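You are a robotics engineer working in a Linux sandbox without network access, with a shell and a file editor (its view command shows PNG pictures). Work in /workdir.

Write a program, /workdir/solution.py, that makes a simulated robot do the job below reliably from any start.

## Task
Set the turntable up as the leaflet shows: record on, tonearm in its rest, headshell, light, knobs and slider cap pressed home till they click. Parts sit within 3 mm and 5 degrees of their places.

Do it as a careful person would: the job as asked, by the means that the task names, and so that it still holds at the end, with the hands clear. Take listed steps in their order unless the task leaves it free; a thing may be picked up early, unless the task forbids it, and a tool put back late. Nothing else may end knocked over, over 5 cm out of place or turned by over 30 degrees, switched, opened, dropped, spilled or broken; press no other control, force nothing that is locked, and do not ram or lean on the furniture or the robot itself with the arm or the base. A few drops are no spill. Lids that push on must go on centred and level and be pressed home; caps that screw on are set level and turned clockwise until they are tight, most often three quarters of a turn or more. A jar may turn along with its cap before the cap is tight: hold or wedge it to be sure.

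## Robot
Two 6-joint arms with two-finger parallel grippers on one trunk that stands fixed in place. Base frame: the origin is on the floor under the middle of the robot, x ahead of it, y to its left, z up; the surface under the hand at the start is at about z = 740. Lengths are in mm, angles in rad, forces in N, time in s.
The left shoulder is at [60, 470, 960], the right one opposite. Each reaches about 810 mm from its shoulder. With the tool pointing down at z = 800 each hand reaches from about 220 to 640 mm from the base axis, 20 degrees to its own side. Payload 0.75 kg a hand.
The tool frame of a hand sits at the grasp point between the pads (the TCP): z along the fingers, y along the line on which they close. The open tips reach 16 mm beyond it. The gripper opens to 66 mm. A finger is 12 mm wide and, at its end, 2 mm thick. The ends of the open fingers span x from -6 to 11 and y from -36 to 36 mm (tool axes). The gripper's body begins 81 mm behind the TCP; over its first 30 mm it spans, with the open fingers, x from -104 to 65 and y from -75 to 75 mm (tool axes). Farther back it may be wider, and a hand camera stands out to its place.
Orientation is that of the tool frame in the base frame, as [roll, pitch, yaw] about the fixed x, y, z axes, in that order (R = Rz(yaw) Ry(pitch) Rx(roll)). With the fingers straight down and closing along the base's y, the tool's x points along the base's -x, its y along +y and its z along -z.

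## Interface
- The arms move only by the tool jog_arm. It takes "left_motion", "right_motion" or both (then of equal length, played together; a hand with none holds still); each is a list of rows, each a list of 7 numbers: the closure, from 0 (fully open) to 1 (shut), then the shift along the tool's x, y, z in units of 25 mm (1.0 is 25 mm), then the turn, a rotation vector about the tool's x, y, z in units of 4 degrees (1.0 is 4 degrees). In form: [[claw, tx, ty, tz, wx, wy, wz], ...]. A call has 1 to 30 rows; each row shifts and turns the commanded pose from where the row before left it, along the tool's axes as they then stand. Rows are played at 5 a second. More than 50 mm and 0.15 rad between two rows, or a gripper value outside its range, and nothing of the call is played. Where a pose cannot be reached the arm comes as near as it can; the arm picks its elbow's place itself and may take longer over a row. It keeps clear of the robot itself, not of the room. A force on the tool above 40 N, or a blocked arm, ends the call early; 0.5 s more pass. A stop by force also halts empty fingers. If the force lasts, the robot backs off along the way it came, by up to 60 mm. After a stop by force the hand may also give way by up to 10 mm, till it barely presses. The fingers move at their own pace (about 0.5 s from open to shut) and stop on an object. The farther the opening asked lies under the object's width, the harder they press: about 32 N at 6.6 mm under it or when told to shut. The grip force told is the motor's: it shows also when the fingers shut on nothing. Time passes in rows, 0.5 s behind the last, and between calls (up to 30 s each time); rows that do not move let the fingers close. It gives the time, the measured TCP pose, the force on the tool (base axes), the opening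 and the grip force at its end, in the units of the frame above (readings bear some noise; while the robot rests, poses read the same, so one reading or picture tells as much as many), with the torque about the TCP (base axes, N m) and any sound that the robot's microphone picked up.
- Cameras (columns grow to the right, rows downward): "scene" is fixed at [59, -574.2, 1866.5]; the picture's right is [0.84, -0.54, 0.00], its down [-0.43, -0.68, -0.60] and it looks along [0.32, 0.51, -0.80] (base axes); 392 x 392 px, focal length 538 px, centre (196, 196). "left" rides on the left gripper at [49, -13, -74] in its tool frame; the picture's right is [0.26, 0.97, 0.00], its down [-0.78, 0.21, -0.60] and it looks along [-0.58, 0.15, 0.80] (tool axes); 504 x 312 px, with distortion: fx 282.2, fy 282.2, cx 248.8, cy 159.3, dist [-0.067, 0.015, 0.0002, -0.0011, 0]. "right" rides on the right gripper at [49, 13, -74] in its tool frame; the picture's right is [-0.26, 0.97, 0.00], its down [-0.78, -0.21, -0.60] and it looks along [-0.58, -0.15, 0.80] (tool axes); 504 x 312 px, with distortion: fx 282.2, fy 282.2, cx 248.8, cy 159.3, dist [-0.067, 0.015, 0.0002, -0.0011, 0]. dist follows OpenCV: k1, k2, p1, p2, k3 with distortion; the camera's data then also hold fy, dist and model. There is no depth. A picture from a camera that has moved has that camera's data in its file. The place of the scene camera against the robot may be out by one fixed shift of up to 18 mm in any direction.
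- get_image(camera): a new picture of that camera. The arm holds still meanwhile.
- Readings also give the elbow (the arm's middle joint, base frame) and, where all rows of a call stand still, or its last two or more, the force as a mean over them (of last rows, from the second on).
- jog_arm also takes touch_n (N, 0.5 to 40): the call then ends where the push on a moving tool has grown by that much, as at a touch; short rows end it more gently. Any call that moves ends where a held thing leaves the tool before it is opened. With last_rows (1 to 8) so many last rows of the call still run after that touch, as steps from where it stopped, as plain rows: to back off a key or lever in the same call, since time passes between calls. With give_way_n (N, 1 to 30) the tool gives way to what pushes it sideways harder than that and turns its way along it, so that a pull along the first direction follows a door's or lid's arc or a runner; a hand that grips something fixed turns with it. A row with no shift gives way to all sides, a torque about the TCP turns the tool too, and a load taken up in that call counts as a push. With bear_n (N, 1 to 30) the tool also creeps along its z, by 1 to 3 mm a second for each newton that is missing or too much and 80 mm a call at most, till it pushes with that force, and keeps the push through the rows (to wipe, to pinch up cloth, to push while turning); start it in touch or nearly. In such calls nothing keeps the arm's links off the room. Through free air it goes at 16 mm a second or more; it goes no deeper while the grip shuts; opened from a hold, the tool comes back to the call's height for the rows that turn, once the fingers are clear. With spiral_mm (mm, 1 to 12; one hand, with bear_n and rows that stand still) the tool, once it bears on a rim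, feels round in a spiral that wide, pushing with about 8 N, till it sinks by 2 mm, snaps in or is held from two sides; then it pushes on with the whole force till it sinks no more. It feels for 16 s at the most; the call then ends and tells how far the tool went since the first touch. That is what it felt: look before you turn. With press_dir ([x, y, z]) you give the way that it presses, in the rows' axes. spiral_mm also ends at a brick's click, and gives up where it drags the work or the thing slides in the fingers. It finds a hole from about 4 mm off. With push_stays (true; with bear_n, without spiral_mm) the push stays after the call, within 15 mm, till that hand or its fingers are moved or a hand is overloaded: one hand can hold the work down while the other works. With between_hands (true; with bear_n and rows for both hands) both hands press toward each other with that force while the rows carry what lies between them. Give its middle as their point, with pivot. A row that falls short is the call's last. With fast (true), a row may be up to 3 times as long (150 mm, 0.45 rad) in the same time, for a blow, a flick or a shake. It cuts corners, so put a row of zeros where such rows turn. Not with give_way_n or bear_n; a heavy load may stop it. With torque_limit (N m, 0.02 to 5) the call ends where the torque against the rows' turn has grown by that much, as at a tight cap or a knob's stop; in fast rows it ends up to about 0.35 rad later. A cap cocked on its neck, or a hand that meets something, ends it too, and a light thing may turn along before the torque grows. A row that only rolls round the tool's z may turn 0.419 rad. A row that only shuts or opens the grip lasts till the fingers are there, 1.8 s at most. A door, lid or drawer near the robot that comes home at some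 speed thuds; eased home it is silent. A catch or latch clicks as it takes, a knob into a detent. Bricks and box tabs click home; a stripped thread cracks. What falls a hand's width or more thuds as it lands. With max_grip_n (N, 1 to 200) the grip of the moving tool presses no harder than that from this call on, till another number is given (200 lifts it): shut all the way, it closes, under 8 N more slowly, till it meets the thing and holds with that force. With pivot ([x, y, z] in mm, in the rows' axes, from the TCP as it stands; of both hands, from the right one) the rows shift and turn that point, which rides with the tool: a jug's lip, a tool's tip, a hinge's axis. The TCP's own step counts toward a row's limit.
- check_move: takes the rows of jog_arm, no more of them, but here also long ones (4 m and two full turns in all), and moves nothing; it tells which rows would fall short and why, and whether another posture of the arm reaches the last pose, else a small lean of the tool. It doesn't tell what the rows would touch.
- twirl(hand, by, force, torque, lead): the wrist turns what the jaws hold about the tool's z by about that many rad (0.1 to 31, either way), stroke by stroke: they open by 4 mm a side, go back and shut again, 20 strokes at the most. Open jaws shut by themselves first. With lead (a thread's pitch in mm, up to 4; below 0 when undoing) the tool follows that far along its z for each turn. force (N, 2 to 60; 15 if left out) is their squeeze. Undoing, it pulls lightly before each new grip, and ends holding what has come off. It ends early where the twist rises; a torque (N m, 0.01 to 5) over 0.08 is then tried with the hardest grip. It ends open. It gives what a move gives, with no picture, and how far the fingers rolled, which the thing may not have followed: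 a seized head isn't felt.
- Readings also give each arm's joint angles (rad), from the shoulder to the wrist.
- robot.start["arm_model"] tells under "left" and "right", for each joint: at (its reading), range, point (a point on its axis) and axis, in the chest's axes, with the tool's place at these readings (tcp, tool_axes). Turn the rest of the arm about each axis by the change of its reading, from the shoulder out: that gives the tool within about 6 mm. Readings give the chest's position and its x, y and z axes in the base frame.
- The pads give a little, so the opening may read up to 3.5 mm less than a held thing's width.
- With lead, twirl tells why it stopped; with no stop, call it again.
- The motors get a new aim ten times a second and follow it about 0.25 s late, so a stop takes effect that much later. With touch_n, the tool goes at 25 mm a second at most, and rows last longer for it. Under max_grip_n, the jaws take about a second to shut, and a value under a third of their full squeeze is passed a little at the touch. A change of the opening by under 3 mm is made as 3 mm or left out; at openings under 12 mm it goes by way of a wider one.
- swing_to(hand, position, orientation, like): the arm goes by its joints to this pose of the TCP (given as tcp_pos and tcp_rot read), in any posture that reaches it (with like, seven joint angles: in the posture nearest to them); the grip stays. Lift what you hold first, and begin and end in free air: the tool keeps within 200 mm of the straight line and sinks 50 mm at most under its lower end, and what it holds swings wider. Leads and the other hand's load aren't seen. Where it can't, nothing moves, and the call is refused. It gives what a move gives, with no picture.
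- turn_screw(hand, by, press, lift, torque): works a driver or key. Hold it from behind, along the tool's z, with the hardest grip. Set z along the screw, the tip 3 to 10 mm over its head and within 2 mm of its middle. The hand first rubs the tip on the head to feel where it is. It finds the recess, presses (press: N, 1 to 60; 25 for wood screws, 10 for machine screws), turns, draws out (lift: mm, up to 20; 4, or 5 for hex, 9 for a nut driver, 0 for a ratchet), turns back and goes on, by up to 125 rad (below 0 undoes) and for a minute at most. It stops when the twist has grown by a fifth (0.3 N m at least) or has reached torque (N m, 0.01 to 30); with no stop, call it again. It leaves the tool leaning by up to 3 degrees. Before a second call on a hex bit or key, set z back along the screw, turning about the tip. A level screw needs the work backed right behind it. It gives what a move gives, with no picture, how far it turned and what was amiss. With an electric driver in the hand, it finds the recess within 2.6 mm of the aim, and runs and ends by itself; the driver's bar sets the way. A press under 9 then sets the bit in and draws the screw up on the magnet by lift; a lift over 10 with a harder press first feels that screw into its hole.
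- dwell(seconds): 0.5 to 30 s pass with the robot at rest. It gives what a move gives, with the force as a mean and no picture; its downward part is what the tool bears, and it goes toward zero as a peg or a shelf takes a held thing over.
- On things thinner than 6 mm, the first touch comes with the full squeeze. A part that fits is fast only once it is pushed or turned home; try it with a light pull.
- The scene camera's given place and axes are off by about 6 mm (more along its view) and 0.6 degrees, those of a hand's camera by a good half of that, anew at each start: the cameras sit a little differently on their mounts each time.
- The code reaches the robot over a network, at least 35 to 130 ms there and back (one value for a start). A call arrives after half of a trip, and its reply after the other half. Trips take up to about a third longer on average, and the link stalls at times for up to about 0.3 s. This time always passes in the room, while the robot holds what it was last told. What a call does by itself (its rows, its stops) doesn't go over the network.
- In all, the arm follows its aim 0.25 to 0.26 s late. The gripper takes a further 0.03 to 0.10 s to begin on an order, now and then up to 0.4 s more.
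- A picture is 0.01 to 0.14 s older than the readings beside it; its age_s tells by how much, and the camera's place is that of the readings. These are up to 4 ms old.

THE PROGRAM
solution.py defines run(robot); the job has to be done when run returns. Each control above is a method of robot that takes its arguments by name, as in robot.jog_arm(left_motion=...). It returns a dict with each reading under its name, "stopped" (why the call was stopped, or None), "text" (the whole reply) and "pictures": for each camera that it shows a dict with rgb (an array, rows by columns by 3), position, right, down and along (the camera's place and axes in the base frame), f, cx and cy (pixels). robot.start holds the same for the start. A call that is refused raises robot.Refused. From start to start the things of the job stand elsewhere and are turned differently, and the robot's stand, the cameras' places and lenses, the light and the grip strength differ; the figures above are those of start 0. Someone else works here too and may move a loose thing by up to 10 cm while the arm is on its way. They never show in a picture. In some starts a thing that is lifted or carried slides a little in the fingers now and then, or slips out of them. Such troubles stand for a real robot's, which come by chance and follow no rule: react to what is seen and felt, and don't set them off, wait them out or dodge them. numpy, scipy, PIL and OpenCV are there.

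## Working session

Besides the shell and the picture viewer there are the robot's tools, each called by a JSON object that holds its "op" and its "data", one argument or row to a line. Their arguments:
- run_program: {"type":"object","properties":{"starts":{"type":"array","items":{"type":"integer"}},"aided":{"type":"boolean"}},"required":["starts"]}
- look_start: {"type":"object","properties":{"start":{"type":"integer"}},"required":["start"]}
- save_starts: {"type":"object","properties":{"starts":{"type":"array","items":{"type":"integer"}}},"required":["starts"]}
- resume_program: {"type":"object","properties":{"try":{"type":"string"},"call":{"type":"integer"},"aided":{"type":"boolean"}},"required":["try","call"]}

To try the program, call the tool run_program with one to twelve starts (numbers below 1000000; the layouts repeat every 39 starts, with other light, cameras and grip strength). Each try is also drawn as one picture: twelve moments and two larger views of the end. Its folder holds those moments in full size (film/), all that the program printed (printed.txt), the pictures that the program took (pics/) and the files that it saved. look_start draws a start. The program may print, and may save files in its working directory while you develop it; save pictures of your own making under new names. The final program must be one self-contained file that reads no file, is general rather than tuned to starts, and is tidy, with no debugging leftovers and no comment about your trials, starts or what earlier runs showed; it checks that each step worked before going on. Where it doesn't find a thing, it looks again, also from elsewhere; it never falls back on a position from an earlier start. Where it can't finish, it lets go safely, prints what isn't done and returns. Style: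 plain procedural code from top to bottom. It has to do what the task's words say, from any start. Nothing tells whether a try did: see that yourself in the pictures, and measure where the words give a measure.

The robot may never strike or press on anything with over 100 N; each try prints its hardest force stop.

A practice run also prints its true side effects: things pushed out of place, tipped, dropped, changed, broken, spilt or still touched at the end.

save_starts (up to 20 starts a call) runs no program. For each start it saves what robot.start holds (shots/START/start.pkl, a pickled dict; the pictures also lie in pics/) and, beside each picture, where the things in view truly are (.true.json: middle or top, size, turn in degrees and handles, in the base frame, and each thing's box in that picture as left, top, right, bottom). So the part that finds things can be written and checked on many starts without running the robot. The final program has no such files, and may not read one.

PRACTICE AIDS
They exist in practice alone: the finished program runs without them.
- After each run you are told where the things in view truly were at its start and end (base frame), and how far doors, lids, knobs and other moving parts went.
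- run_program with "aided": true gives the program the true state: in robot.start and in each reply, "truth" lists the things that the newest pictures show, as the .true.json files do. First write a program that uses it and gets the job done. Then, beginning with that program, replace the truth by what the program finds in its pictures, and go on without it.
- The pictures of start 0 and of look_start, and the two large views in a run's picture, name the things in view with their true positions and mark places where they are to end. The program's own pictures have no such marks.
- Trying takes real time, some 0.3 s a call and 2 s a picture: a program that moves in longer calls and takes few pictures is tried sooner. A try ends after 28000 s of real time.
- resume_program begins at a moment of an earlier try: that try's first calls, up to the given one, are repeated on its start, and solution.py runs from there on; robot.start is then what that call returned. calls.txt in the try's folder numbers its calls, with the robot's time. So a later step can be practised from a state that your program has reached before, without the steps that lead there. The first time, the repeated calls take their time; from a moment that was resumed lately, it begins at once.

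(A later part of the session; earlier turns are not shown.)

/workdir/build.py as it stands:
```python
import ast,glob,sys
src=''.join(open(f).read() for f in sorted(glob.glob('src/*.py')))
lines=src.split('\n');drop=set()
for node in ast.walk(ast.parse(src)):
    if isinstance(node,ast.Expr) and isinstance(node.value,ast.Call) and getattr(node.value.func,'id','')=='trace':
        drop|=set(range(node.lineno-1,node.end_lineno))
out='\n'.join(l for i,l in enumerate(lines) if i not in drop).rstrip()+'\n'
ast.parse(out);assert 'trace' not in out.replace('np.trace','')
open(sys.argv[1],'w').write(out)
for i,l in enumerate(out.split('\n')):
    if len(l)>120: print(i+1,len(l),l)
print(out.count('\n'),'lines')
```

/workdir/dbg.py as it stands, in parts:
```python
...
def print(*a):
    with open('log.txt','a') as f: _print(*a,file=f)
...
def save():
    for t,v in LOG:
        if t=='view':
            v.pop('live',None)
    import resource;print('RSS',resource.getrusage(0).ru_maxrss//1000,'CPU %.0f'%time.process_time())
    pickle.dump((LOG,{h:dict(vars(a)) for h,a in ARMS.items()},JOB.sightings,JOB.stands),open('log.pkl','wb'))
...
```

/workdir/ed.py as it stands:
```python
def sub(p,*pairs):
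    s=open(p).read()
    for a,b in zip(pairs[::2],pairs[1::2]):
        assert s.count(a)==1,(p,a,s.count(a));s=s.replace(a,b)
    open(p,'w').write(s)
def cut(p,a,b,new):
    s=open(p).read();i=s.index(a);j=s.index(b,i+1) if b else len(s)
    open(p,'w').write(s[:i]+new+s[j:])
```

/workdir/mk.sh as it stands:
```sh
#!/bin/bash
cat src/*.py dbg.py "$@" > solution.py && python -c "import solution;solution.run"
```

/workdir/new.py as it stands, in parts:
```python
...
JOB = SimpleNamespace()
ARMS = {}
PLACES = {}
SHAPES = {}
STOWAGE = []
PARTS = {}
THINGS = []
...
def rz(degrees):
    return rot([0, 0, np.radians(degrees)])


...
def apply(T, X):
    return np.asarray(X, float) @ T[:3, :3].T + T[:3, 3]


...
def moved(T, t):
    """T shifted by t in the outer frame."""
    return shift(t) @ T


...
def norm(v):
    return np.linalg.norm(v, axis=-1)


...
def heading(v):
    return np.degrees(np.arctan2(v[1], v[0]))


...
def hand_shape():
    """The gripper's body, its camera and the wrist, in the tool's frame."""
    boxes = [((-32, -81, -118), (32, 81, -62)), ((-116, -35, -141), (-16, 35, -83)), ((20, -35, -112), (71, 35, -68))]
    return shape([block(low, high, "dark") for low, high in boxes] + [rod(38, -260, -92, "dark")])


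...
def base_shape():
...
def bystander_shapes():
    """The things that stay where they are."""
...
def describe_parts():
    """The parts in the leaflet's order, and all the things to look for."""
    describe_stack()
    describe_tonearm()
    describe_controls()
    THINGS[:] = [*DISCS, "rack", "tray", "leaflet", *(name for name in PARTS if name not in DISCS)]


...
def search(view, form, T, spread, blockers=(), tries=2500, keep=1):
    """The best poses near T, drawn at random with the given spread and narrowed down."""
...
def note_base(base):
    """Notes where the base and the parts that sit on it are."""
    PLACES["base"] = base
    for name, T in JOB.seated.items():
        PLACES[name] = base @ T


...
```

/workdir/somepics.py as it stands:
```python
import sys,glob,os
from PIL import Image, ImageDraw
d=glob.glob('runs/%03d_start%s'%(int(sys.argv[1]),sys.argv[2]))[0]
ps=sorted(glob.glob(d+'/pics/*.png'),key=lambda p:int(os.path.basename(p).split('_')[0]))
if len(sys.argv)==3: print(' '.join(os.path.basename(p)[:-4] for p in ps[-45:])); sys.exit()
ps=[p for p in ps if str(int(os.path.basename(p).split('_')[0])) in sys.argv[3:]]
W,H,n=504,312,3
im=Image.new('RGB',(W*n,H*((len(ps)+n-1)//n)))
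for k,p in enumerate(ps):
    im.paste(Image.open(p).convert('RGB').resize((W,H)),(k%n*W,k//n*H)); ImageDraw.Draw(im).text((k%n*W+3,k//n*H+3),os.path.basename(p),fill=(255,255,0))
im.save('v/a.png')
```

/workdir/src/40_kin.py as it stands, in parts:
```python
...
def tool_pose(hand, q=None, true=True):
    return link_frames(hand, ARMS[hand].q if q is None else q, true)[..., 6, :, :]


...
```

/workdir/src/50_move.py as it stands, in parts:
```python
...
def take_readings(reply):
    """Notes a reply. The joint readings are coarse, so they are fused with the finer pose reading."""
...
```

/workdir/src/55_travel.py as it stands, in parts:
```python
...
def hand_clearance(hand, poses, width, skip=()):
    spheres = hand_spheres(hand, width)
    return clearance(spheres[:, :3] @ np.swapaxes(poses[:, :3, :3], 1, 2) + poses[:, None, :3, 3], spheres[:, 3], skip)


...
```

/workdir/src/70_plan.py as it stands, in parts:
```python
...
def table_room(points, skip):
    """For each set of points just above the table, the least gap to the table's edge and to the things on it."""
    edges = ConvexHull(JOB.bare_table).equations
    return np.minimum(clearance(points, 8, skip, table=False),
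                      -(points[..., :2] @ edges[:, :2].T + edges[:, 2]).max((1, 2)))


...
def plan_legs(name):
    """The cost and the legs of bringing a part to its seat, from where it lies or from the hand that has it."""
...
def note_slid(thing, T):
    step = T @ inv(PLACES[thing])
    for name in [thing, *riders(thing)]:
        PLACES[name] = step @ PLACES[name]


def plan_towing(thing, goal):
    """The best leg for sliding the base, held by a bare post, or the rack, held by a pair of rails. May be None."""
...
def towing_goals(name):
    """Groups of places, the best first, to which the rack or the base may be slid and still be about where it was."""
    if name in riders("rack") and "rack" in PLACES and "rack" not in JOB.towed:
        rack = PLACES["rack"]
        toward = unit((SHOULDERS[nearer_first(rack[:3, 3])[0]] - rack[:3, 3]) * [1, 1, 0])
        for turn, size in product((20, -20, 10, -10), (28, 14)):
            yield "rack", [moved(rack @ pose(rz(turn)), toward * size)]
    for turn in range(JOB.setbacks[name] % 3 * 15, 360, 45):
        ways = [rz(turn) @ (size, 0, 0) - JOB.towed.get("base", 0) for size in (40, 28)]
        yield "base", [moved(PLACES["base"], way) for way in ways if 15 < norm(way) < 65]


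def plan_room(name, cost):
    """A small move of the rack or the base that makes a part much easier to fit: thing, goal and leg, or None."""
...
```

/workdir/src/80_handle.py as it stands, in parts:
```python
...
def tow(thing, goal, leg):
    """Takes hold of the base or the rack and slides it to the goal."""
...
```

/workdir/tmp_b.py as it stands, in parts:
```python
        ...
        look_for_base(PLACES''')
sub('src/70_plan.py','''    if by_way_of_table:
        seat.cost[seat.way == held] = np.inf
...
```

{"op": "run_program", "data": {
  "starts": [347],
  "aided": true
}}

```text
start 347: the program ran to its end; ended at 1191 s after 724 calls; force stops 0; side effects: none; picture: runs/065_start347/film.png
truly, at the start (base frame, mm): turntable base middle [560.0, 56.0, 780.0], turned -90.0 degrees; spindle hub middle [365.0, 231.0, 761.0], turned 176.0 degrees; platter middle [448.0, 366.0, 747.0], turned 80.0 degrees; slipmat middle [616.0, 376.0, 832.0], turned -105.0 degrees; single adapter middle [393.0, 110.0, 748.0], turned -61.0 degrees; vinyl record middle [672.0, 360.0, 835.0], turned -105.0 degrees; tonearm middle [556.0, -184.0, 753.0], turned -88.0 degrees; counterweight middle [558.0, -274.0, 770.0], turned -79.0 degrees; headshell middle [407.0, -159.0, 749.0], turned -85.0 degrees; target light middle [406.0, -93.0, 747.0], turned -135.0 degrees; red knob middle [344.0, -142.0, 749.0], turned 43.0 degrees; yellow knob middle [405.0, 0.0, 749.0], turned 66.0 degrees; blue knob middle [448.0, -249.0, 749.0], turned 28.0 degrees; slider cap middle [695.0, -137.0, 747.0], turned 39.0 degrees; parts block middle [582.0, -268.0, 750.0], turned -79.0 degrees
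truly, at the end (base frame, mm): turntable base middle [546.0, 40.0, 780.0], turned -94.0 degrees; platter middle [563.0, 103.0, 799.0], turned 156.0 degrees; single adapter middle [562.0, 103.0, 817.0], turned -25.0 degrees; vinyl record middle [562.0, 103.0, 810.0], turned -166.0 degrees; tonearm middle [566.0, -20.0, 810.0], turned -95.0 degrees; counterweight middle [619.0, -24.0, 816.0], turned -95.0 degrees; headshell middle [473.0, -12.0, 812.0], turned -95.0 degrees; target light middle [462.0, 42.0, 813.0], turned -109.0 degrees; red knob middle [608.0, -91.0, 797.0], turned -49.0 degrees; yellow knob middle [558.0, -88.0, 797.0], turned 88.0 degrees; blue knob middle [508.0, -84.0, 797.0], turned -26.0 degrees; slider cap middle [456.0, -80.0, 796.0], turned -94.0 degrees
```

```bash
cd /workdir; cp final_064.py solution.py; python somepics.py 64 343 626 633 638 649 671 676; grep -E "SNAP|PLAN|towed|SETBACK|MOVED" runs/065_start347/log.txt | cut -c1-130 | head -70
```

```text
SNAP 69 hub
  69  105 PLAN hub 1.0 L22/22(cam above)
  78  129 SETBACK why Setback("the fingers didn't shut on the hub as they should")
  80  134 PLAN hub 1.0 L22/22(cam below)
SNAP 114 platter
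 114  186 PLAN platter 2.5 L15/15(cam above)
 121  196 SETBACK why Setback('the fingers met something on the way to the platter')
 123  201 PLAN platter 2.5 L15/15(cam above)
SNAP 154 slipmat
 154  245 PLAN slipmat 4.8 L20/84(cam above)
     MOVED 162 vinyl record [2. 7. 0.] turn 0 tilt 91
SNAP 192 adapter
 192  316 PLAN adapter 2.9 L15/15(cam above)
SNAP 229 record
 229  381 PLAN record 31.9 L*25/84(cam above)
 229  381 PLAN record 5.4 L40/84(cam above)
 229  381 PLAN record 28.9 L*31/84(cam above)
 229  381 PLAN record 4.2 L30/84(cam above)
 229  381 PLAN record 4.5 L40/84(cam above)
 229  381 PLAN record 29.4 L*13/84(cam above)
 229  381 PLAN record 30.8 L*18/84(cam above)
 229  381 PLAN record 5.2 L40/84(cam above)
 229  381 PLAN record 7.1 L40/84(cam above)
 259  428 towed thing rack wanted [-27.6 4.9 -0.0] way [-26.2 3.0 0.7] turn -19.9
 259  428 PLAN record 4.2 L30/84(cam above)
SNAP 297 tonearm
 297  482 PLAN tonearm 5.6 R53/52(cam below)
SNAP 339 counterweight
 339  557 PLAN counterweight inf 
 339  557 PLAN counterweight inf 
 339  557 PLAN counterweight inf 
 339  557 PLAN counterweight 30.6 R60/30(cam above)+L45/52(cam below)
 339  557 PLAN counterweight 30.3 R60/30(cam above)+L45/52(cam below)
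 339  557 PLAN counterweight 5.0 R30/48(cam above)
 339  557 PLAN counterweight 6.6 R30/56(cam above)
 363  606 towed thing base wanted [-19.7 -19.9 0.0] way [-14.5 -16.1 0.0] turn -4.1
 363  606 PLAN counterweight 4.5 R30/48(cam above)
SNAP 412 headshell
 412  680 PLAN headshell 2.1 R22/22(cam below)
SNAP 466 red knob
 466  768 PLAN red knob 2.3 R30/30(cam below)
SNAP 512 yellow knob
 512  834 PLAN yellow knob 1.8 R23/22(cam above)
SNAP 555 blue knob
 555  923 PLAN blue knob 1.2 R15/15(cam below)
SNAP 588 cap
 596  984 PLAN cap 13.1 R45/45(cam below)+R23/67(cam below)
     MOVED 609 slider cap [-2.  3.  1.] turn 53 tilt 90
 622 1023 PLAN cap 3.6 R22/67(cam below)
SNAP 655 light
 666 1095 PLAN light 3.8 R53/37(cam above)
```

View /workdir/v/a.png

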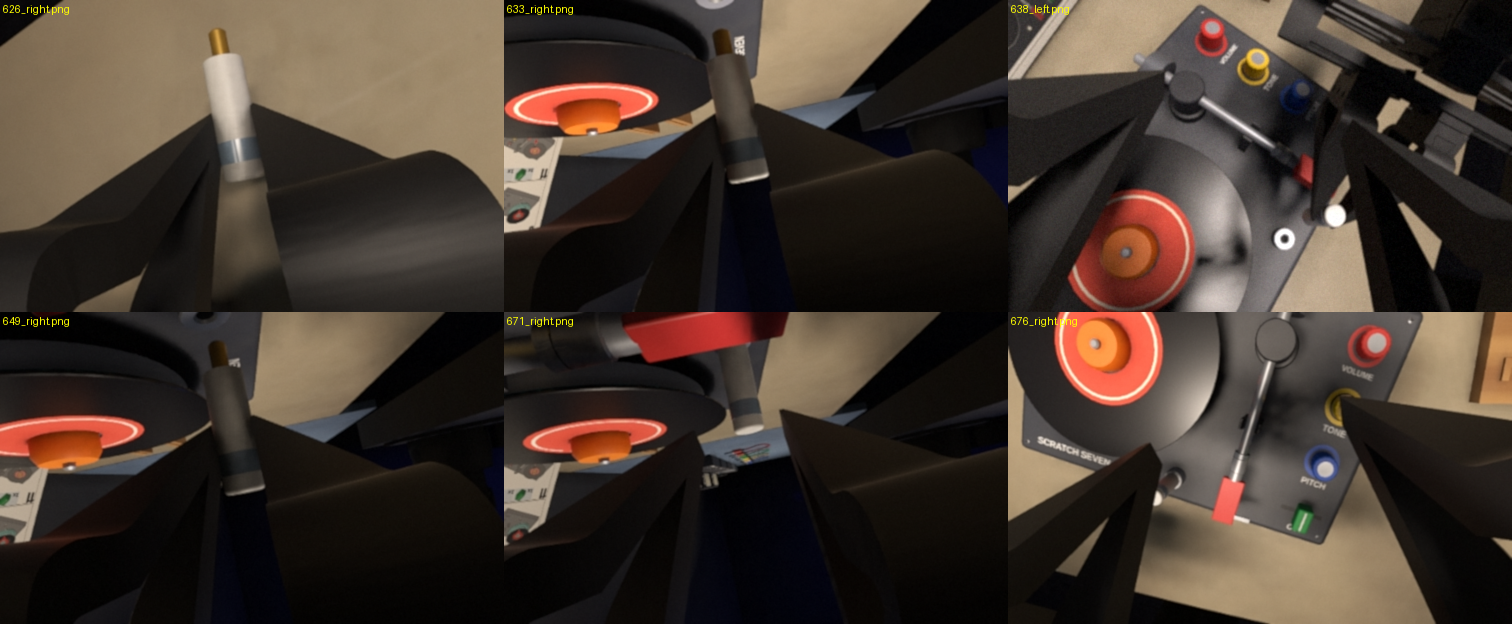

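```bash
cd /workdir; nproc; free -g | head -2; python - <<'E'
from ed import *
sub('src/70_plan.py','''    for turn in range(JOB.setbacks[name] % 3 * 15, 360, 45):
        ways = [rz(turn) @ (size, 0, 0) - JOB.towed.get("base", 0) for size in (40, 28)]
        yield "base", [moved(PLACES["base"], way) for way in ways if 15 < norm(way) < 65]
''','''    back, longest = -JOB.towed.get("base", 0), 65
    if JOB.setbacks[name] > 2:
        back, longest = (JOB.stands[0] - PLACES["base"])[:3, 3], 140
    for turn in range(JOB.setbacks[name] % 3 * 15, 360, 45):
        ways = [back + rz(turn) @ (size, 0, 0) for size in (40, 28)]
        yield "base", [moved(PLACES["base"], way) for way in ways if 15 < norm(way) < longest]
''')
E
python build.py new.py
cat > shv.py <<'E'
# offline: the base is shifted by someone; is there a plan for every part?
import os;os.environ['OMP_NUM_THREADS']=os.environ['OPENBLAS_NUM_THREADS']='1'
import sys,glob,re,pickle,time,numpy as np,collections,new as S
from multiprocessing import Pool
def snaps():
    best={}
    for d in sorted(glob.glob('runs/0[3-9]*_start*')):
        if not os.path.exists(d+'/log.txt'): continue
        m=re.search(r'SNAP (\d+) hub',open(d+'/log.txt').read())
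        if m and os.path.exists(d+'/snap%s.pkl'%m[1]): best[int(d.split('start')[1])%39]=d+'/snap%s.pkl'%m[1]
    return best
def load(p):
    n,A,J,P,T=pickle.load(open(p,'rb'));vars(S.JOB).update(J);S.PLACES.clear();S.PLACES.update(P);S.STOWAGE.clear();S.THINGS.clear()
    for h,a in A.items(): S.ARMS[h]=S.SimpleNamespace(**a)
    S.SHAPES.update(S.bystander_shapes(), base=S.base_shape(), hand=S.hand_shape());S.describe_parts()
    S.JOB.towed={};S.JOB.setbacks=collections.Counter();S.JOB.failed_turns=[];S.JOB.stands=[S.PLACES['base'].copy()]
def job(d):
    out=[];S.note_base(S.moved(S.PLACES['base'],d));home=S.JOB.stands[0]
    for name in S.PARTS:
        if name not in S.PLACES: S.JOB.seated[name]=S.PARTS[name].seat;S.note_base(S.PLACES['base']);continue
        S.JOB.part=name
        while True:
            cost,legs=S.plan_legs(name)
            room=S.plan_room(name,cost) if not legs or cost>S.AWKWARD_COST-2*S.JOB.setbacks[name] else None
            if room:
                way=(room[1]-S.PLACES[room[0]])[:3,3];S.note_slid(room[0],room[1]);S.JOB.towed[room[0]]=S.JOB.towed.get(room[0],0)+way
                out.append('%s:%s%d(%.0f,%.0f)'%(name[:4],room[0][0],S.JOB.setbacks[name],*way[:2]))
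                if len(out)>12: return False,out
            elif legs:
                if cost>30: out.append('%s:cost%.0f'%(name[:4],cost))
                break
            else:
                S.JOB.setbacks[name]+=1
                if S.JOB.setbacks[name]>5: return False,out+['FAIL '+name]
        S.JOB.seated[name]=S.PARTS[name].seat;S.JOB.evidence.pop(name,0);S.note_base(S.PLACES['base'])
    return True,out
def work(a):
    lay,p,seed=a;load(p);rng=np.random.default_rng(lay*100+seed);t=time.time()
    x,y,_=S.SHAPES['base']['points'].max(0);fp=list(S.product(np.linspace(-x,x,25),np.linspace(-y,y,19),[12]))
    for _ in range(300):
        d=S.rz(rng.uniform(0,360))@(rng.uniform(40,100),0,0)
        if S.table_room(S.apply(S.moved(S.PLACES['base'],d),fp)[None],['base'])[0]>0: break
    else: return 'L%d no room'%lay
    B=S.PLACES['base'];ok,out=job(d)
    return 'L%d s%d base(%.0f,%.0f,%.0f) d(%.0f,%.0f) %s %s %.0fs'%(lay,seed,*B[:2,3],S.heading(B[:3,0]),*d[:2],'ok' if ok else 'BAD',' '.join(out),time.time()-t)
if __name__=='__main__':
    B=snaps();print(len(B),'layouts',flush=True)
    with Pool(int(sys.argv[1])) as P:
        for r in P.imap_unordered(work,[(l,p,s) for s in map(int,sys.argv[2:]) for l,p in B.items()]): print(r,flush=True)
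E
cat > t347.py <<'E'
from shv import *
load('runs/065_start347/snap69.pkl');t=time.time();print(job(np.array([48,17,0.])),time.time()-t)
E
timeout 500 python t347.py
```

```text
2
               total        used        free      shared  buff/cache   available
Mem:               3           0           3           0           0           3
2432 lines
(True, ['reco:r0(-28,5)', 'coun:b3(-76,-45)']) 26.524978637695312
```

```bash
cd /workdir; (timeout 1700 python shv.py 2 0 1 > shv.txt 2>&1 &) ; cat > shove.py <<'E'

_co=carry_on;SHOVED=[]
def carry_on(name):
    if name=='counterweight' and not SHOVED:
        SHOVED.append(1);home=PLACES['base'].copy()
        for _ in range(2):
            goal=moved(PLACES['base'],(home[:3,3]+(48,17,0)-PLACES['base'][:3,3]))
            if norm((goal-PLACES['base'])[:3,3])>10: tow('base',goal,plan_towing('base',goal))
        JOB.towed.pop('base');print('SHOVED',PLACES['base'][:3,3]);return
    _co(name)
E
echo "065_start347 339 8" > resume.txt; ./mk.sh shove.py
```

```text
(no output)
```

{"op": "resume_program", "data": {
  "try": "065_start347",
  "call": 339,
  "aided": true
}}

```text
start 347: the program ran to its end; ended at 1116 s after 351 calls; force stops 0; side effects: none; picture: runs/066_start347/film.png
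truly, at the start (base frame, mm): turntable base middle [560.0, 56.0, 780.0], turned -90.0 degrees; spindle hub middle [365.0, 231.0, 761.0], turned 176.0 degrees; platter middle [448.0, 366.0, 747.0], turned 80.0 degrees; slipmat middle [616.0, 376.0, 832.0], turned -105.0 degrees; single adapter middle [393.0, 110.0, 748.0], turned -61.0 degrees; vinyl record middle [672.0, 360.0, 835.0], turned -105.0 degrees; tonearm middle [556.0, -184.0, 753.0], turned -88.0 degrees; counterweight middle [558.0, -274.0, 770.0], turned -79.0 degrees; headshell middle [407.0, -159.0, 749.0], turned -85.0 degrees; target light middle [406.0, -93.0, 747.0], turned -135.0 degrees; red knob middle [344.0, -142.0, 749.0], turned 43.0 degrees; yellow knob middle [405.0, 0.0, 749.0], turned 66.0 degrees; blue knob middle [448.0, -249.0, 749.0], turned 28.0 degrees; slider cap middle [695.0, -137.0, 747.0], turned 39.0 degrees; parts block middle [582.0, -268.0, 750.0], turned -79.0 degrees
truly, at the end (base frame, mm): turntable base middle [517.0, 43.0, 780.0], turned -81.0 degrees; platter middle [519.0, 108.0, 799.0], turned 168.0 degrees; single adapter middle [538.0, 78.0, 830.0], turned -25.0 degrees; vinyl record middle [536.0, 80.0, 823.0], turned -167.0 degrees; tonearm middle [551.0, -11.0, 810.0], turned -81.0 degrees; counterweight middle [603.0, -3.0, 816.0], turned -81.0 degrees; headshell middle [459.0, -25.0, 811.0], turned -82.0 degrees; target light middle [404.0, -91.0, 747.0], turned 136.0 degrees; red knob middle [344.0, -142.0, 749.0], turned 43.0 degrees; yellow knob middle [402.0, 0.0, 749.0], turned 66.0 degrees; blue knob middle [448.0, -249.0, 749.0], turned 28.0 degrees; slider cap middle [695.0, -137.0, 747.0], turned 39.0 degrees
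```

```bash
cd /workdir; cp final_064.py solution.py; grep -vE " tow done| v[0-9]+ support" runs/066_start347/log.txt | cut -c1-170 | head -120; cat shv.txt
```

```text
SNAP 339 counterweight
 347  570 settled miss [0.0 -0.6 -0.3 0.3 0.1 -0.3]
 348  571 shut width 5.8 wanted 5.9 miss [-0.2 -0.8 -0.4 0.2 0.1 -0.0]
 364  594 towed thing base wanted [48.2 17.2 0.0] way [25.7 12.9 0.0] turn 9.8
 373  607 settled miss [-0.9 0.2 0.6 0.2 0.0 0.1]
 374  608 shut width 5.8 wanted 5.9 miss [-0.6 -0.0 0.6 -0.0 0.0 0.4]
 387  628 towed thing base wanted [22.6 4.2 0.0] way [11.5 3.9 0.0] turn 3.9
SHOVED [601.63  70.81 740.  ]
 387  628 PLAN counterweight inf 
 387  628 PLAN counterweight inf 
 387  628 PLAN counterweight inf 
 387  628 PLAN counterweight inf 
 387  628 PLAN counterweight inf 
 387  628 PLAN counterweight inf 
 387  628 PLAN counterweight inf 
 387  628 PLAN counterweight inf 
 387  628 PLAN counterweight inf 
 387  628 SETBACK why Setback('there is no way to bring the counterweight to its place')
 391  635 PLAN counterweight inf 
 391  635 PLAN counterweight inf 
 391  635 PLAN counterweight inf 
 391  635 PLAN counterweight inf 
 391  635 PLAN counterweight inf 
 391  635 PLAN counterweight inf 
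 391  635 PLAN counterweight inf 
 391  635 PLAN counterweight inf 
 391  635 PLAN counterweight inf 
 391  635 SETBACK why Setback('there is no way to bring the counterweight to its place')
 394  642 over name tonearm off [0.5 -0.0 -0.6] turn 0.9
 397  644 PLAN counterweight inf 
 397  644 PLAN counterweight inf 
 397  644 PLAN counterweight inf 
 397  644 PLAN counterweight inf 
 397  644 PLAN counterweight inf 
 397  644 PLAN counterweight inf 
 397  644 PLAN counterweight inf 
 397  644 PLAN counterweight inf 
 397  644 PLAN counterweight inf 
 397  644 SETBACK why Setback('there is no way to bring the counterweight to its place')
 400  650 PLAN counterweight inf 
 400  650 PLAN counterweight inf 
 400  650 PLAN counterweight inf 
 400  650 PLAN counterweight inf 
 400  650 PLAN counterweight 15.9 R60/30(cam above)+L53/47(cam above)
 400  650 PLAN counterweight 17.2 R60/30(cam above)+L53/47(cam above)
 400  650 PLAN counterweight inf 
 400  650 PLAN counterweight inf 
 400  650 PLAN counterweight inf 
 415  690 settled miss [-0.9 -0.1 -1.4 -0.0 0.1 0.0]
 416  692 shut width 17.6 wanted 17.9 miss [-0.5 0.4 -1.6 0.1 0.1 -0.0]
 490  773 towed thing base wanted [-65.3 11.6 0.0] way [-62.1 1.5 0.0] turn -10.3
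 490  773 PLAN counterweight 17.0 R60/30(cam above)+L53/47(cam above)
 490  773 PLAN counterweight inf 
 490  773 PLAN counterweight inf 
 490  773 PLAN counterweight 30.7 R60/30(cam above)+L45/52(cam below)
 490  773 PLAN counterweight 6.9 R37/53(cam above)
 490  773 PLAN counterweight 4.8 R30/48(cam above)
 490  773 PLAN counterweight 6.9 R37/53(cam above)
 490  773 PLAN counterweight inf 
 500  801 settled miss [1.0 0.4 0.1 0.2 0.1 0.1]
 501  802 shut width 17.3 wanted 17.9 miss [0.6 0.6 0.0 0.2 0.1 0.2]
 523  834 towed thing base wanted [-3.3 -46.9 0.0] way [-9.4 -30.3 0.0] turn 8.8
 523  834 PLAN counterweight inf 
 523  834 PLAN counterweight inf 
 523  834 PLAN counterweight inf 
 523  834 PLAN counterweight inf 
 523  834 PLAN counterweight 15.9 R60/30(cam above)+L53/47(cam above)
 523  834 PLAN counterweight 18.7 R45/52(cam below)
 523  834 PLAN counterweight inf 
 523  834 PLAN counterweight inf 
 532  864 settled miss [0.7 0.6 0.7 0.4 -0.1 -0.3]
 533  865 shut width 17.3 wanted 17.9 miss [0.6 -0.5 0.9 0.1 -0.2 -0.4]
 549  887 towed thing base wanted [5.9 -16.3 0.0] way [6.1 -9.4 0.0] turn 2.8
 549  887 PLAN counterweight inf 
 549  887 PLAN counterweight inf 
 549  887 PLAN counterweight inf 
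 549  887 PLAN counterweight inf 
 549  887 PLAN counterweight 15.9 R60/30(cam above)+L53/47(cam above)
 549  887 PLAN counterweight 17.0 R60/30(cam above)+L53/47(cam above)
 549  887 PLAN counterweight inf 
 549  887 PLAN counterweight inf 
 555  914 settled miss [-0.1 -0.0 -0.7 0.1 0.3 0.2]
 556  915 shut width 17.3 wanted 17.9 miss [-0.6 -0.0 -0.7 -0.1 0.4 -0.0]
 573  939 towed thing base wanted [-12.1 21.2 0.0] way [-14.8 8.9 0.0] turn -6.0
 573  939 PLAN counterweight 6.9 R37/47(cam above)
 586  957 settled miss [-0.4 0.1 0.2 0.1 0.0 -0.1]
 587  958 shut width 27.0 wanted 28 miss [-0.1 0.1 0.1 -0.2 -0.0 -0.2]
 589  960 hold change [-0.7 -0.1 -0.4 -0.1 -0.0 0.0]
 603  976 hold change [0.0 -0.1 0.1 0.2 0.3 -0.2]
 603  976 host change [1.2 0.8 -0.1 0.9 0.2 -0.2]
 608  983 close miss [0.4 1.0 3.9 0.2 0.2 0.1]
 609  985 stuck goal 23.9 left 27.5 miss [-0.2 1.7 -2.2 -0.3 0.7 0.1]
     MOVED 610 tonearm [ 0.  1. -4.] turn -3 tilt 90
 615 1000 in left 0.4 miss [-0.4 -0.2 0.8 0.3 -0.0 -0.2]
 616 1000 hold change [-0.1 -0.1 -0.1 -0.5 -0.2 0.6]
 616 1000 host change [0.5 0.6 -1.1 0.7 -2.0 -1.3]
 616 1000 trim left 1.2
 619 1003 hold change [0.0 -0.1 0.0 0.0 0.4 -0.0]
 619 1003 host change [0.3 0.7 -0.9 1.1 -1.3 -1.4]
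 619 1003 trim left -0.0
 623 1010 result off [1.3 -0.1 0.6] tilt 1.3
     TRUE counterweight [ 0.89 -0.25 -1.3 ] tilt 89 yaw -2
SNAP 623 headshell
 623 1010 PLAN headshell 1.3 R15/15(cam below)
 635 1028 settled miss [-0.6 -0.2 -0.3 0.0 -0.0 0.1]
 636 1029 shut width 16.9 wanted 18.0 miss [-0.6 0.5 -0.1 0.2 0.1 -0.1]
 638 1031 hold change [1.7 -0.4 -0.4 -0.4 -5.9 0.2]
 638 1031 PLAN headshell 1.1 R9/9(cam below)
 644 1038 hold change [-0.1 -0.1 -0.1 -0.9 1.1 0.3]
 644 1038 host change [-0.2 -0.0 0.0 -1.4 0.0 -0.5]
 653 1050 close miss [-0.7 0.4 2.4 0.3 -0.2 -0.2]
 654 1052 stuck goal 4.8 left 9.9 miss [0.2 -1.1 2.7 0.3 -0.8 -0.4]
 656 1060 stuck goal 2.1 left 7.3 miss [0.0 0.2 3.2 0.4 -0.8 -0.2]
 657 1067 in left 5.6 miss [5.3 2.6 1.1 0.2 0.1 -0.0]
 665 1077 close miss [0.2 0.1 0.3 -0.1 -0.1 -0.1]
 673 1090 press n 17.5 left 3.3 miss [-1.2 0.2 -3.3 0.1 0.0 0.1] force [5.0 -5.3 23.1]
     call 677 jog_arm heard: snap snap
 677 1096 press n 12.5 left -0.6 miss [-1.0 2.2 -2.2 -0.3 0.3 0.4] force [-18.8 -10.9 1.8]
 684 1108 result off [0.1 -1.7 0.7] tilt 2.8
     TRUE headshell [ 0.09  0.23 -1.83] tilt 93 yaw -1
38 layouts
multiprocessing.pool.RemoteTraceback: 
"""
Traceback (most recent call last):
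  File "/workdir/shv.py", line 42, in work
    if S.table_room(S.apply(S.moved(S.PLACES['base'],d),fp)[None],['base'])[0]>0: break
       ~~~~~~~~~~~~^^^^^^^^^^^^^^^^^^^^^^^^^^^^^^^^^^^^^^^^^^^^^^^^^^^^^^^^
  File "/workdir/new.py", line 1639, in table_room
    edges = ConvexHull(JOB.bare_table).equations
                       ^^^^^^^^^^^^^^
AttributeError: 'types.SimpleNamespace' object has no attribute 'bare_table'
"""

The above exception was the direct cause of the following exception:

Traceback (most recent call last):
  File "/workdir/shv.py", line 49, in <module>
    for r in P.imap_unordered(work,[(l,p,s) for s in map(int,sys.argv[2:]) for l,p in B.items()]): print(r,flush=True)
             ~~~~~~~~~~~~~~~~^^^^^^^^^^^^^^^^^^^^^^^^^^^^^^^^^^^^^^^^^^^^^^^^^^^^^^^^^^^^^^^^^^^^
AttributeError: 'types.SimpleNamespace' object has no attribute 'bare_table'
```

View /workdir/runs/066_start347/film.png

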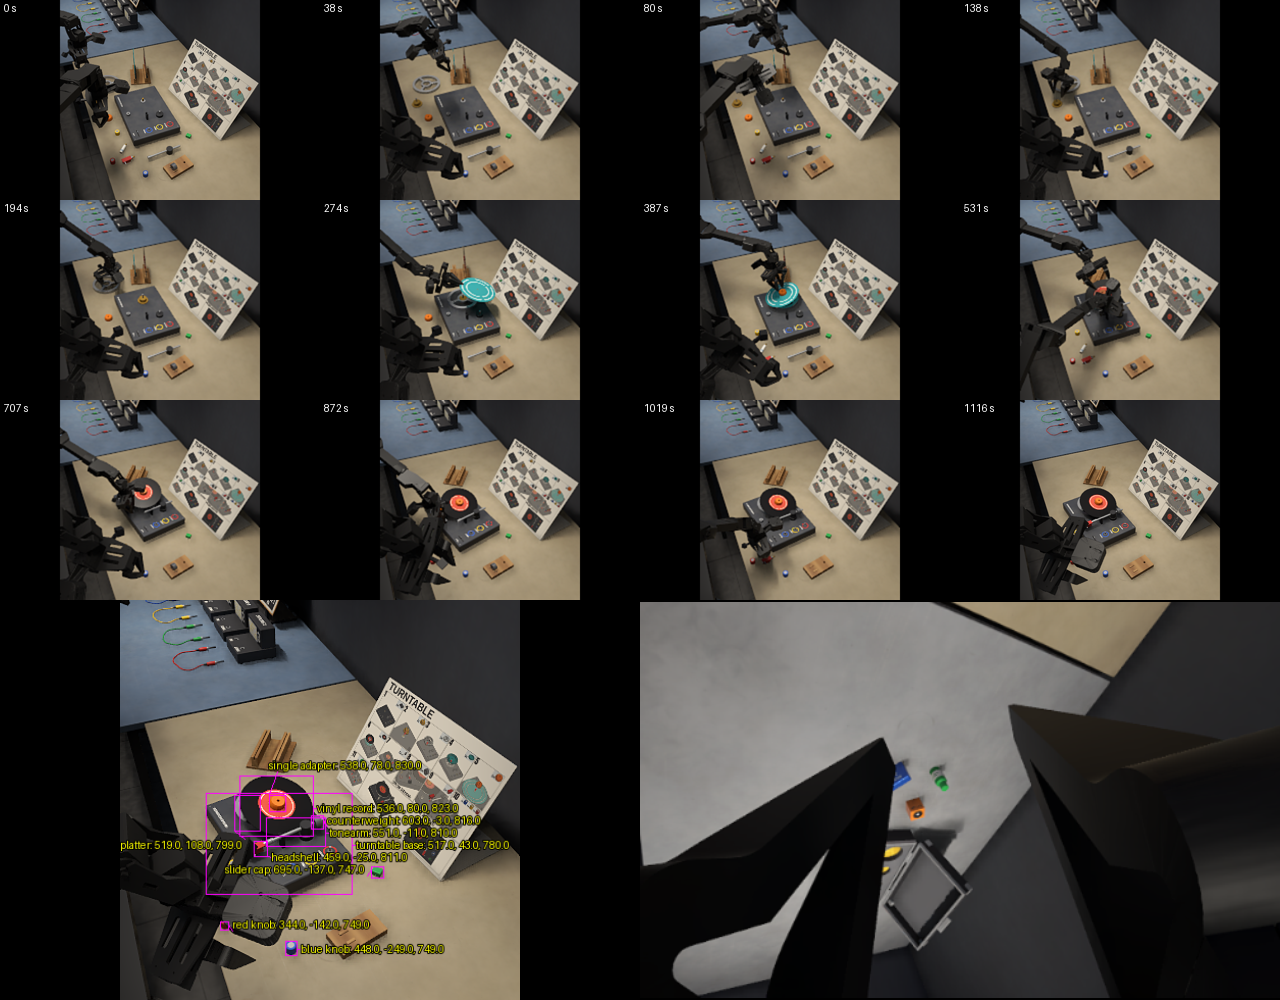

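```bash
cd /workdir; sed -i 's/^        if m and os.path.exists(d+.\/snap%s.pkl.%m\[1\]): best/        if m and os.path.exists(d+"\/snap%s.pkl"%m[1]) and "bare_table" in pickle.load(open(d+"\/snap%s.pkl"%m[1],"rb"))[2]: best/' shv.py; grep -n "best\[" shv.py; (timeout 1700 python shv.py 2 0 1 > shv.txt 2>&1 &) ; awk '$1>=400 && $1<=492' runs/066_start347/log.txt | grep -v PLAN | cut -c1-150; sed -n 400,492p runs/066_start347/calls.txt | awk '{printf "%s:%s ", $1,substr($4,1,3)}'; ls runs/066_start347/pics | tr '\n' ' '
```

```text
10:        if m and os.path.exists(d+"/snap%s.pkl"%m[1]) and "bare_table" in pickle.load(open(d+"/snap%s.pkl"%m[1],"rb"))[2]: best[int(d.split('start')[1])%39]=d+'/snap%s.pkl'%m[1]
 400  650 base v7 support 0.00 count 0 surprise 0.0
 405  676 base v8 support 0.86 count 286 surprise 1.0
 415  690 settled miss [-0.9 -0.1 -1.4 -0.0 0.1 0.0]
 416  692 shut width 17.6 wanted 17.9 miss [-0.5 0.4 -1.6 0.1 0.1 -0.0]
 417  693 tow done 3.1 n 0.0 miss [-0.2 -1.2 -0.0 0.6 0.9 0.1] force [15.8 -14.0 -0.1]
 418  694 tow done 5.5 n 2.5 miss [-0.3 -1.8 0.0 0.6 0.7 -0.2] force [15.7 -13.4 -0.6]
 419  696 tow done 9.3 n 2.5 miss [-0.6 -3.3 -0.1 0.5 0.4 -0.4] force [17.0 -12.4 -0.5]
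 420  697 tow done 11.9 n 5.0 miss [-0.7 -4.1 -0.2 0.5 0.5 -0.4] force [16.4 -12.2 0.0]
 421  698 tow done 14.0 n 7.5 miss [-0.9 -5.1 -0.4 0.2 0.4 -0.6] force [17.4 -10.4 -0.1]
 422  700 tow done 19.2 n 7.5 miss [-1.1 -6.2 -0.3 -0.0 0.1 -0.7] force [18.4 -9.7 -0.4]
 423  701 tow done 21.0 n 10.0 miss [-1.2 -7.0 -0.5 0.1 0.1 -0.7] force [19.2 -9.7 -0.0]
 424  703 tow done 24.9 n 10.0 miss [-1.4 -7.7 -0.3 -0.2 -0.2 -0.8] force [14.4 -3.5 -0.4]
 425  704 tow done 28.0 n 10.0 miss [-1.5 -8.3 -0.4 0.0 -0.1 -1.0] force [19.5 -8.2 -0.2]
 426  706 tow done 29.3 n 12.5 miss [-1.5 -8.6 -0.4 0.1 -0.0 -1.0] force [16.2 -5.1 -0.0]
 427  707 tow done 29.9 n 15.0 miss [-1.6 -8.8 -0.4 -0.1 0.0 -1.0] force [14.7 -1.3 -0.0]
 428  708 tow done 30.7 n 17.5 miss [-1.5 -8.8 -0.2 -0.1 -0.0 -1.0] force [19.8 -4.2 0.1]
 429  710 tow done 37.0 n 17.5 miss [-1.5 -8.7 -0.2 -0.3 -0.6 -0.9] force [20.7 -5.0 0.1]
 430  711 tow done 45.9 n 17.5 miss [-1.4 -8.1 -0.4 -0.6 -1.0 -0.9] force [20.5 -4.4 -0.0]
 431  712 tow done 56.8 n 17.5 miss [-1.3 -7.4 -0.3 -0.6 -1.0 -0.8] force [20.6 -5.2 -0.2]
 432  714 tow done 68.1 n 17.5 miss [-1.2 -7.1 -0.4 -0.5 -0.8 -0.8] force [20.4 -5.1 0.4]
 433  715 tow done 78.5 n 17.5 miss [-1.2 -6.7 -0.6 -0.4 -0.7 -0.9] force [20.0 -4.5 -0.1]
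 434  717 tow done 91.1 n 17.5 miss [-1.1 -6.3 -0.7 -0.5 -0.8 -0.8] force [19.9 -4.9 -0.2]
 435  718 tow done 102.4 n 17.5 miss [-1.1 -6.0 -0.6 -0.5 -0.8 -0.8] force [19.4 -4.7 -0.1]
 490  773 base v25 support 0.93 count 304 surprise 2.1
 490  773 towed thing base wanted [-65.3 11.6 0.0] way [-62.1 1.5 0.0] turn -10.3
400:get 401:swi 402:jog 403:swi 404:jog 405:get 406:jog 407:jog 408:jog 409:jog 410:jog 411:jog 412:jog 413:jog 414:jog 415:jog 416:jog 417:jog 418:jog 419:jog 420:jog 421:jog 422:jog 423:jog 424:jog 425:jog 426:jog 427:jog 428:jog 429:jog 430:jog 431:jog 432:jog 433:jog 434:jog 435:jog 436:jog 437:jog 438:jog 439:swi 440:jog 441:jog 442:get 443:swi 444:jog 445:get 446:swi 447:jog 448:get 449:swi 450:jog 451:get 452:swi 453:jog 454:get 455:swi 456:jog 457:get 458:swi 459:jog 460:get 461:swi 462:jog 463:get 464:swi 465:jog 466:get 467:swi 468:jog 469:get 470:swi 471:jog 472:get 473:swi 474:jog 475:get 476:swi 477:jog 478:get 479:swi 480:jog 481:get 482:swi 483:jog 484:get 485:swi 486:jog 487:get 488:swi 489:jog 490:get 491:swi 492:jog 384_right.json 384_right.png 391_right.json 391_right.png 411_left.json 411_left.png 415_right.json 415_right.png 435_left.json 435_left.png 439_right.json 439_right.png 442_left.json 442_left.png 445_right.json 445_right.png 448_right.json 448_right.png 454_left.json 454_left.png 492_left.json 492_left.png 495_left.json 495_left.png 498_left.json 498_left.png 501_right.json 501_right.png 504_left.json 504_left.png 507_left.json 507_left.png 511_right.json 511_right.png 514_left.json 514_left.png 517_right.json 517_right.png 520_left.json 520_left.png 523_right.json 523_right.png 526_left.json 526_left.png 529_right.json 529_right.png 532_right.json 532_right.png 535_right.json 535_right.png 538_left.json 538_left.png 541_left.json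 541_left.png 547_right.json 547_right.png 576_left.json 576_left.png 582_left.json 582_left.png 603_left.json 603_left.png 607_left.json 607_left.png 628_left.json 628_left.png 634_right.json 634_right.png 644_right.json 644_right.png 648_right.json 648_right.png 653_left.json 653_left.png 658_left.json 658_left.png 659_right.json 659_right.png 672_right.json 672_right.png 675_right.json 675_right.png 679_right.json 679_right.png 687_right.json 687_right.png 695_right.json 695_right.png 699_right.json 699_right.png 701_right.json 701_right.png 721_left.json 721_left.png 742_right.json 742_right.png 748_scene.json 748_scene.png 
```

```bash
cd /workdir; grep -nE "MOVED|call " runs/066_start347/log.txt | head -20; awk '$1>=436 && $1<=490' runs/066_start347/log.txt | grep -v PLAN | cut -c1-100 | head -30; python somepics.py 66 347 454 492 495 498 501 504 507 511 514
```

```text
191:     MOVED 610 tonearm [ 0.  1. -4.] turn -3 tilt 90
230:     call 677 jog_arm heard: snap snap
 490  773 base v25 support 0.93 count 304 surprise 2.1
 490  773 towed thing base wanted [-65.3 11.6 0.0] way [-62.1 1.5 0.0] turn -10.3
```

View /workdir/v/a.png

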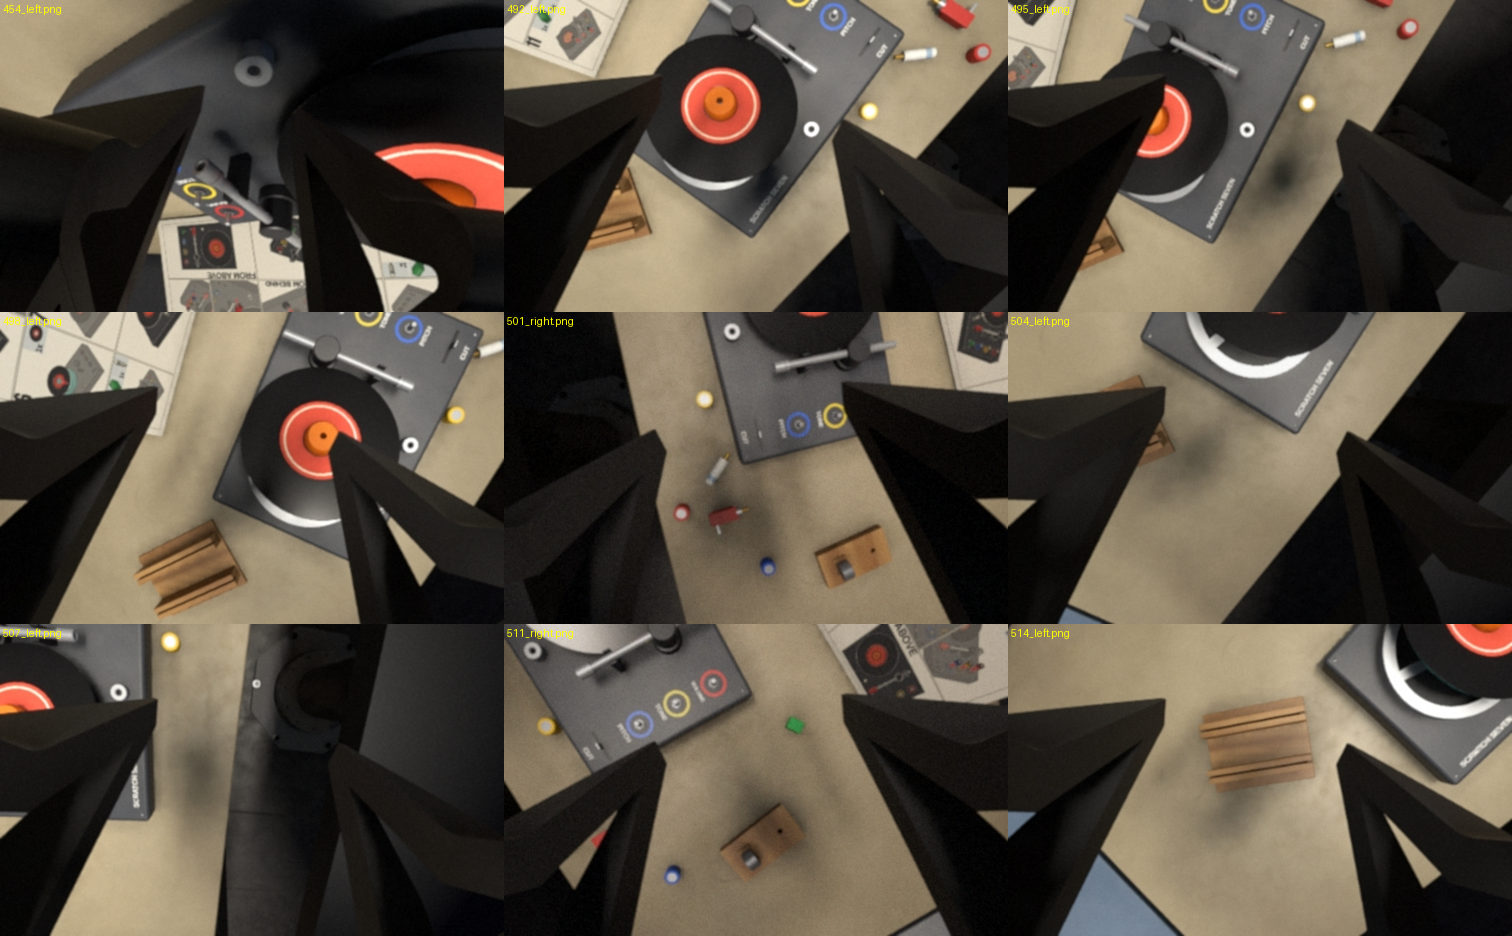

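```bash
cd /workdir; cat > tw.py <<'E'
from shv import *
d='runs/066_start347';L,A,_,stands=pickle.load(open(d+'/log.pkl','rb'));load(d+'/snap339.pkl')
for h,a in A.items(): S.ARMS[h]=S.SimpleNamespace(**a)
print([np.round([*T[:2,3],S.heading(T[:3,0])]) for T in stands])
V={v['n']:v for t,v in L if t=='view'}
B0,B1=V[405]['places']['base'],V[500 if 500 in V else min(n for n in V if n>490)]['places']['base']
for t,c in L:
    if t=='call' and c['n'] in (414,415,416,435,436,437,438,439,440):
        S.take_readings(c['r']);T=S.tool_pose('left');B=B0 if c['n']<420 else B1;S.note_base(B)
        keep=lambda *k:[n for n in S.PLACES if n not in k]
        Tb=S.inv(B)@T
        print(c['n'],c['name'],'w %.1f'%S.ARMS['left'].width,'tcp',Tb[:3,3].round(1),'z',Tb[:3,2].round(2),'y',Tb[:3,1].round(2),{k:round(S.hand_clearance('left',T[None],S.ARMS['left'].width,keep(k))[0],1) for k in ('record','slipmat','platter','tonearm')})
print(S.SHAPES['record']['radius'],S.SHAPES['slipmat']['radius'])
E
python tw.py; cat shv.txt; sed -n '/^def grips/,/^$/p' src/27_parts.py
```

```text
[array([564.,  55., -90.]), array([614.,  64., -91.]), array([589.,  68., -81.]), array([609.,  71., -80.]), array([601.,  72., -77.]), array([534.,  89., -76.]), array([538.,  73., -87.]), array([531.,  30., -86.]), array([530.,  43., -78.]), array([537.,  29., -78.]), array([536.,  33., -75.]), array([518.,  49., -76.]), array([521.,  41., -82.])]
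414 jog_arm w 33.8 tcp [  1.5 -85.8  64.3] z [ 0.24  0.24 -0.94] y [-0.71  0.71 -0.  ] {'record': np.float64(1.6), 'slipmat': np.float64(5.4), 'platter': np.float64(14.5), 'tonearm': np.float64(30.0)}
415 jog_arm w 33.8 tcp [  2.3 -84.8  67.4] z [ 0.24  0.24 -0.94] y [-0.71  0.71  0.  ] {'record': np.float64(2.2), 'slipmat': np.float64(6.3), 'platter': np.float64(15.2), 'tonearm': np.float64(30.0)}
416 jog_arm w 17.6 tcp [  2.6 -85.3  67.6] z [ 0.24  0.24 -0.94] y [-0.71  0.71 -0.  ] {'record': np.float64(10.1), 'slipmat': np.float64(14.2), 'platter': np.float64(23.5), 'tonearm': np.float64(30.0)}
435 jog_arm w 17.6 tcp [  1.4 -86.3  68.4] z [ 0.18  0.27 -0.94] y [-0.83  0.56 -0.  ] {'record': np.float64(10.1), 'slipmat': np.float64(14.2), 'platter': np.float64(23.3), 'tonearm': np.float64(30.0)}
436 jog_arm w 17.6 tcp [  1.7 -86.8  68.6] z [ 0.19  0.27 -0.94] y [-0.83  0.56 -0.01] {'record': np.float64(10.7), 'slipmat': np.float64(14.8), 'platter': np.float64(23.9), 'tonearm': np.float64(30.0)}
437 jog_arm w 33.5 tcp [  0.9 -86.8  68.6] z [ 0.19  0.27 -0.94] y [-0.83  0.55 -0.  ] {'record': np.float64(3.9), 'slipmat': np.float64(8.0), 'platter': np.float64(16.7), 'tonearm': np.float64(30.0)}
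438 jog_arm w 33.5 tcp [ -9.1 -96.1 105.9] z [ 0.18  0.26 -0.95] y [-0.84  0.55 -0.01] {'record': np.float64(24.9), 'slipmat': np.float64(28.8), 'platter': np.float64(30.0), 'tonearm': np.float64(30.0)}
439 swing_to w 33.5 tcp [-16.5 -52.1 305.3] z [ 0.33  0.37 -0.87] y [ 0.36 -0.9  -0.25] {'record': np.float64(30.0), 'slipmat': np.float64(30.0), 'platter': np.float64(30.0), 'tonearm': np.float64(30.0)}
440 jog_arm w 33.5 tcp [-16.5 -52.1 305.9] z [ 0.33  0.37 -0.87] y [ 0.36 -0.9  -0.25] {'record': np.float64(30.0), 'slipmat': np.float64(30.0), 'platter': np.float64(30.0), 'tonearm': np.float64(30.0)}
87.40572063658078 83.70597350249265
37 layouts
L3 s0 base(520,-38,-92) d(-21,64) ok  5s
L1 s0 base(440,-72,-85) d(-37,31) ok  21s
L8 s0 base(499,30,-96) d(-22,34) ok  6s
L5 s0 base(556,21,96) d(-50,22) ok slip:b0(28,-28) 26s
L9 s0 base(439,14,-86) d(43,1) ok  13s
L12 s0 base(413,-77,-90) d(7,42) ok  16s
L15 s0 base(544,-19,-91) d(42,16) ok  5s
def grips(point, closing, approach, width, reach, tilts=ALL_TILTS, sides=(1, -1), cost=0.0):
    """Ways to hold a part at a point: the fingertips reach so far beyond it, tilted about the closing line."""
    found = []
    for tilt, side in product(tilts, sides):
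        y, z = side * unit(closing), rot(unit(closing) * np.radians(tilt)) @ approach
        R = np.c_[np.cross(y, z), y, z]
        found.append((pose(R, point - R @ (TIP - [0, 0, reach])), width, cost))
    return found
```

```bash
cd /workdir; sed -i "s/in (414,415,416,435,436,437,438,439,440)/in range(404,418)/; s/print(c\['n'\],c\['name'\],/print(c['n'],c['name'][:3],np.round(c['r']['left_ft_force']),c['r'].get('heard'),/; s/'z',Tb\[:3,2\].round(2),'y',Tb\[:3,1\].round(2),//; s/('record','slipmat','platter','tonearm')/('record',)/" tw.py; python tw.py; ls runs/066_start347/film; python - <<'E'
from PIL import Image
import glob
fs=sorted(glob.glob('runs/066_start347/film/*'));im=[Image.open(f).convert('RGB') for f in fs];print([i.size for i in im])
W=im[0].size[0];o=Image.new('RGB',(1500,500))
for k,i in enumerate((7,8,9)): o.paste(im[i].crop((int(W*.25),int(W*.3),int(W*.7),int(W*.75))).resize((500,500),Image.BICUBIC),(500*k,0))
o.save('v/a.png')
E
```

```text
[array([564.,  55., -90.]), array([614.,  64., -91.]), array([589.,  68., -81.]), array([609.,  71., -80.]), array([601.,  72., -77.]), array([534.,  89., -76.]), array([538.,  73., -87.]), array([531.,  30., -86.]), array([530.,  43., -78.]), array([537.,  29., -78.]), array([536.,  33., -75.]), array([518.,  49., -76.]), array([521.,  41., -82.])]
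404 jog [-1.  0.  2.] None w 33.8 tcp [ -5.9 -95.5 108.9] {'record': np.float64(26.9)}
00_0s.png
01_38s.png
02_80s.png
03_138s.png
04_194s.png
05_274s.png
06_387s.png
07_531s.png
08_707s.png
09_872s.png
10_1019s.png
11_1116s.png
[(640, 400), (640, 400), (640, 400), (640, 400), (640, 400), (640, 400), (640, 400), (640, 400), (640, 400), (640, 400), (640, 400), (640, 400)]Traceback (most recent call last):
  File "/workdir/tw.py", line 9, in <module>
    S.take_readings(c['r']);T=S.tool_pose('left');B=B0 if c['n']<420 else B1;S.note_base(B)
    ~~~~~~~~~~~~~~~^^^^^^^^
  File "/workdir/new.py", line 823, in take_readings
    q = np.delete(reply[hand + "_joint angles"], 2)
                  ~~~~~^^^^^^^^^^^^^^^^^^^^^^^^
KeyError: 'left_joint angles'
```

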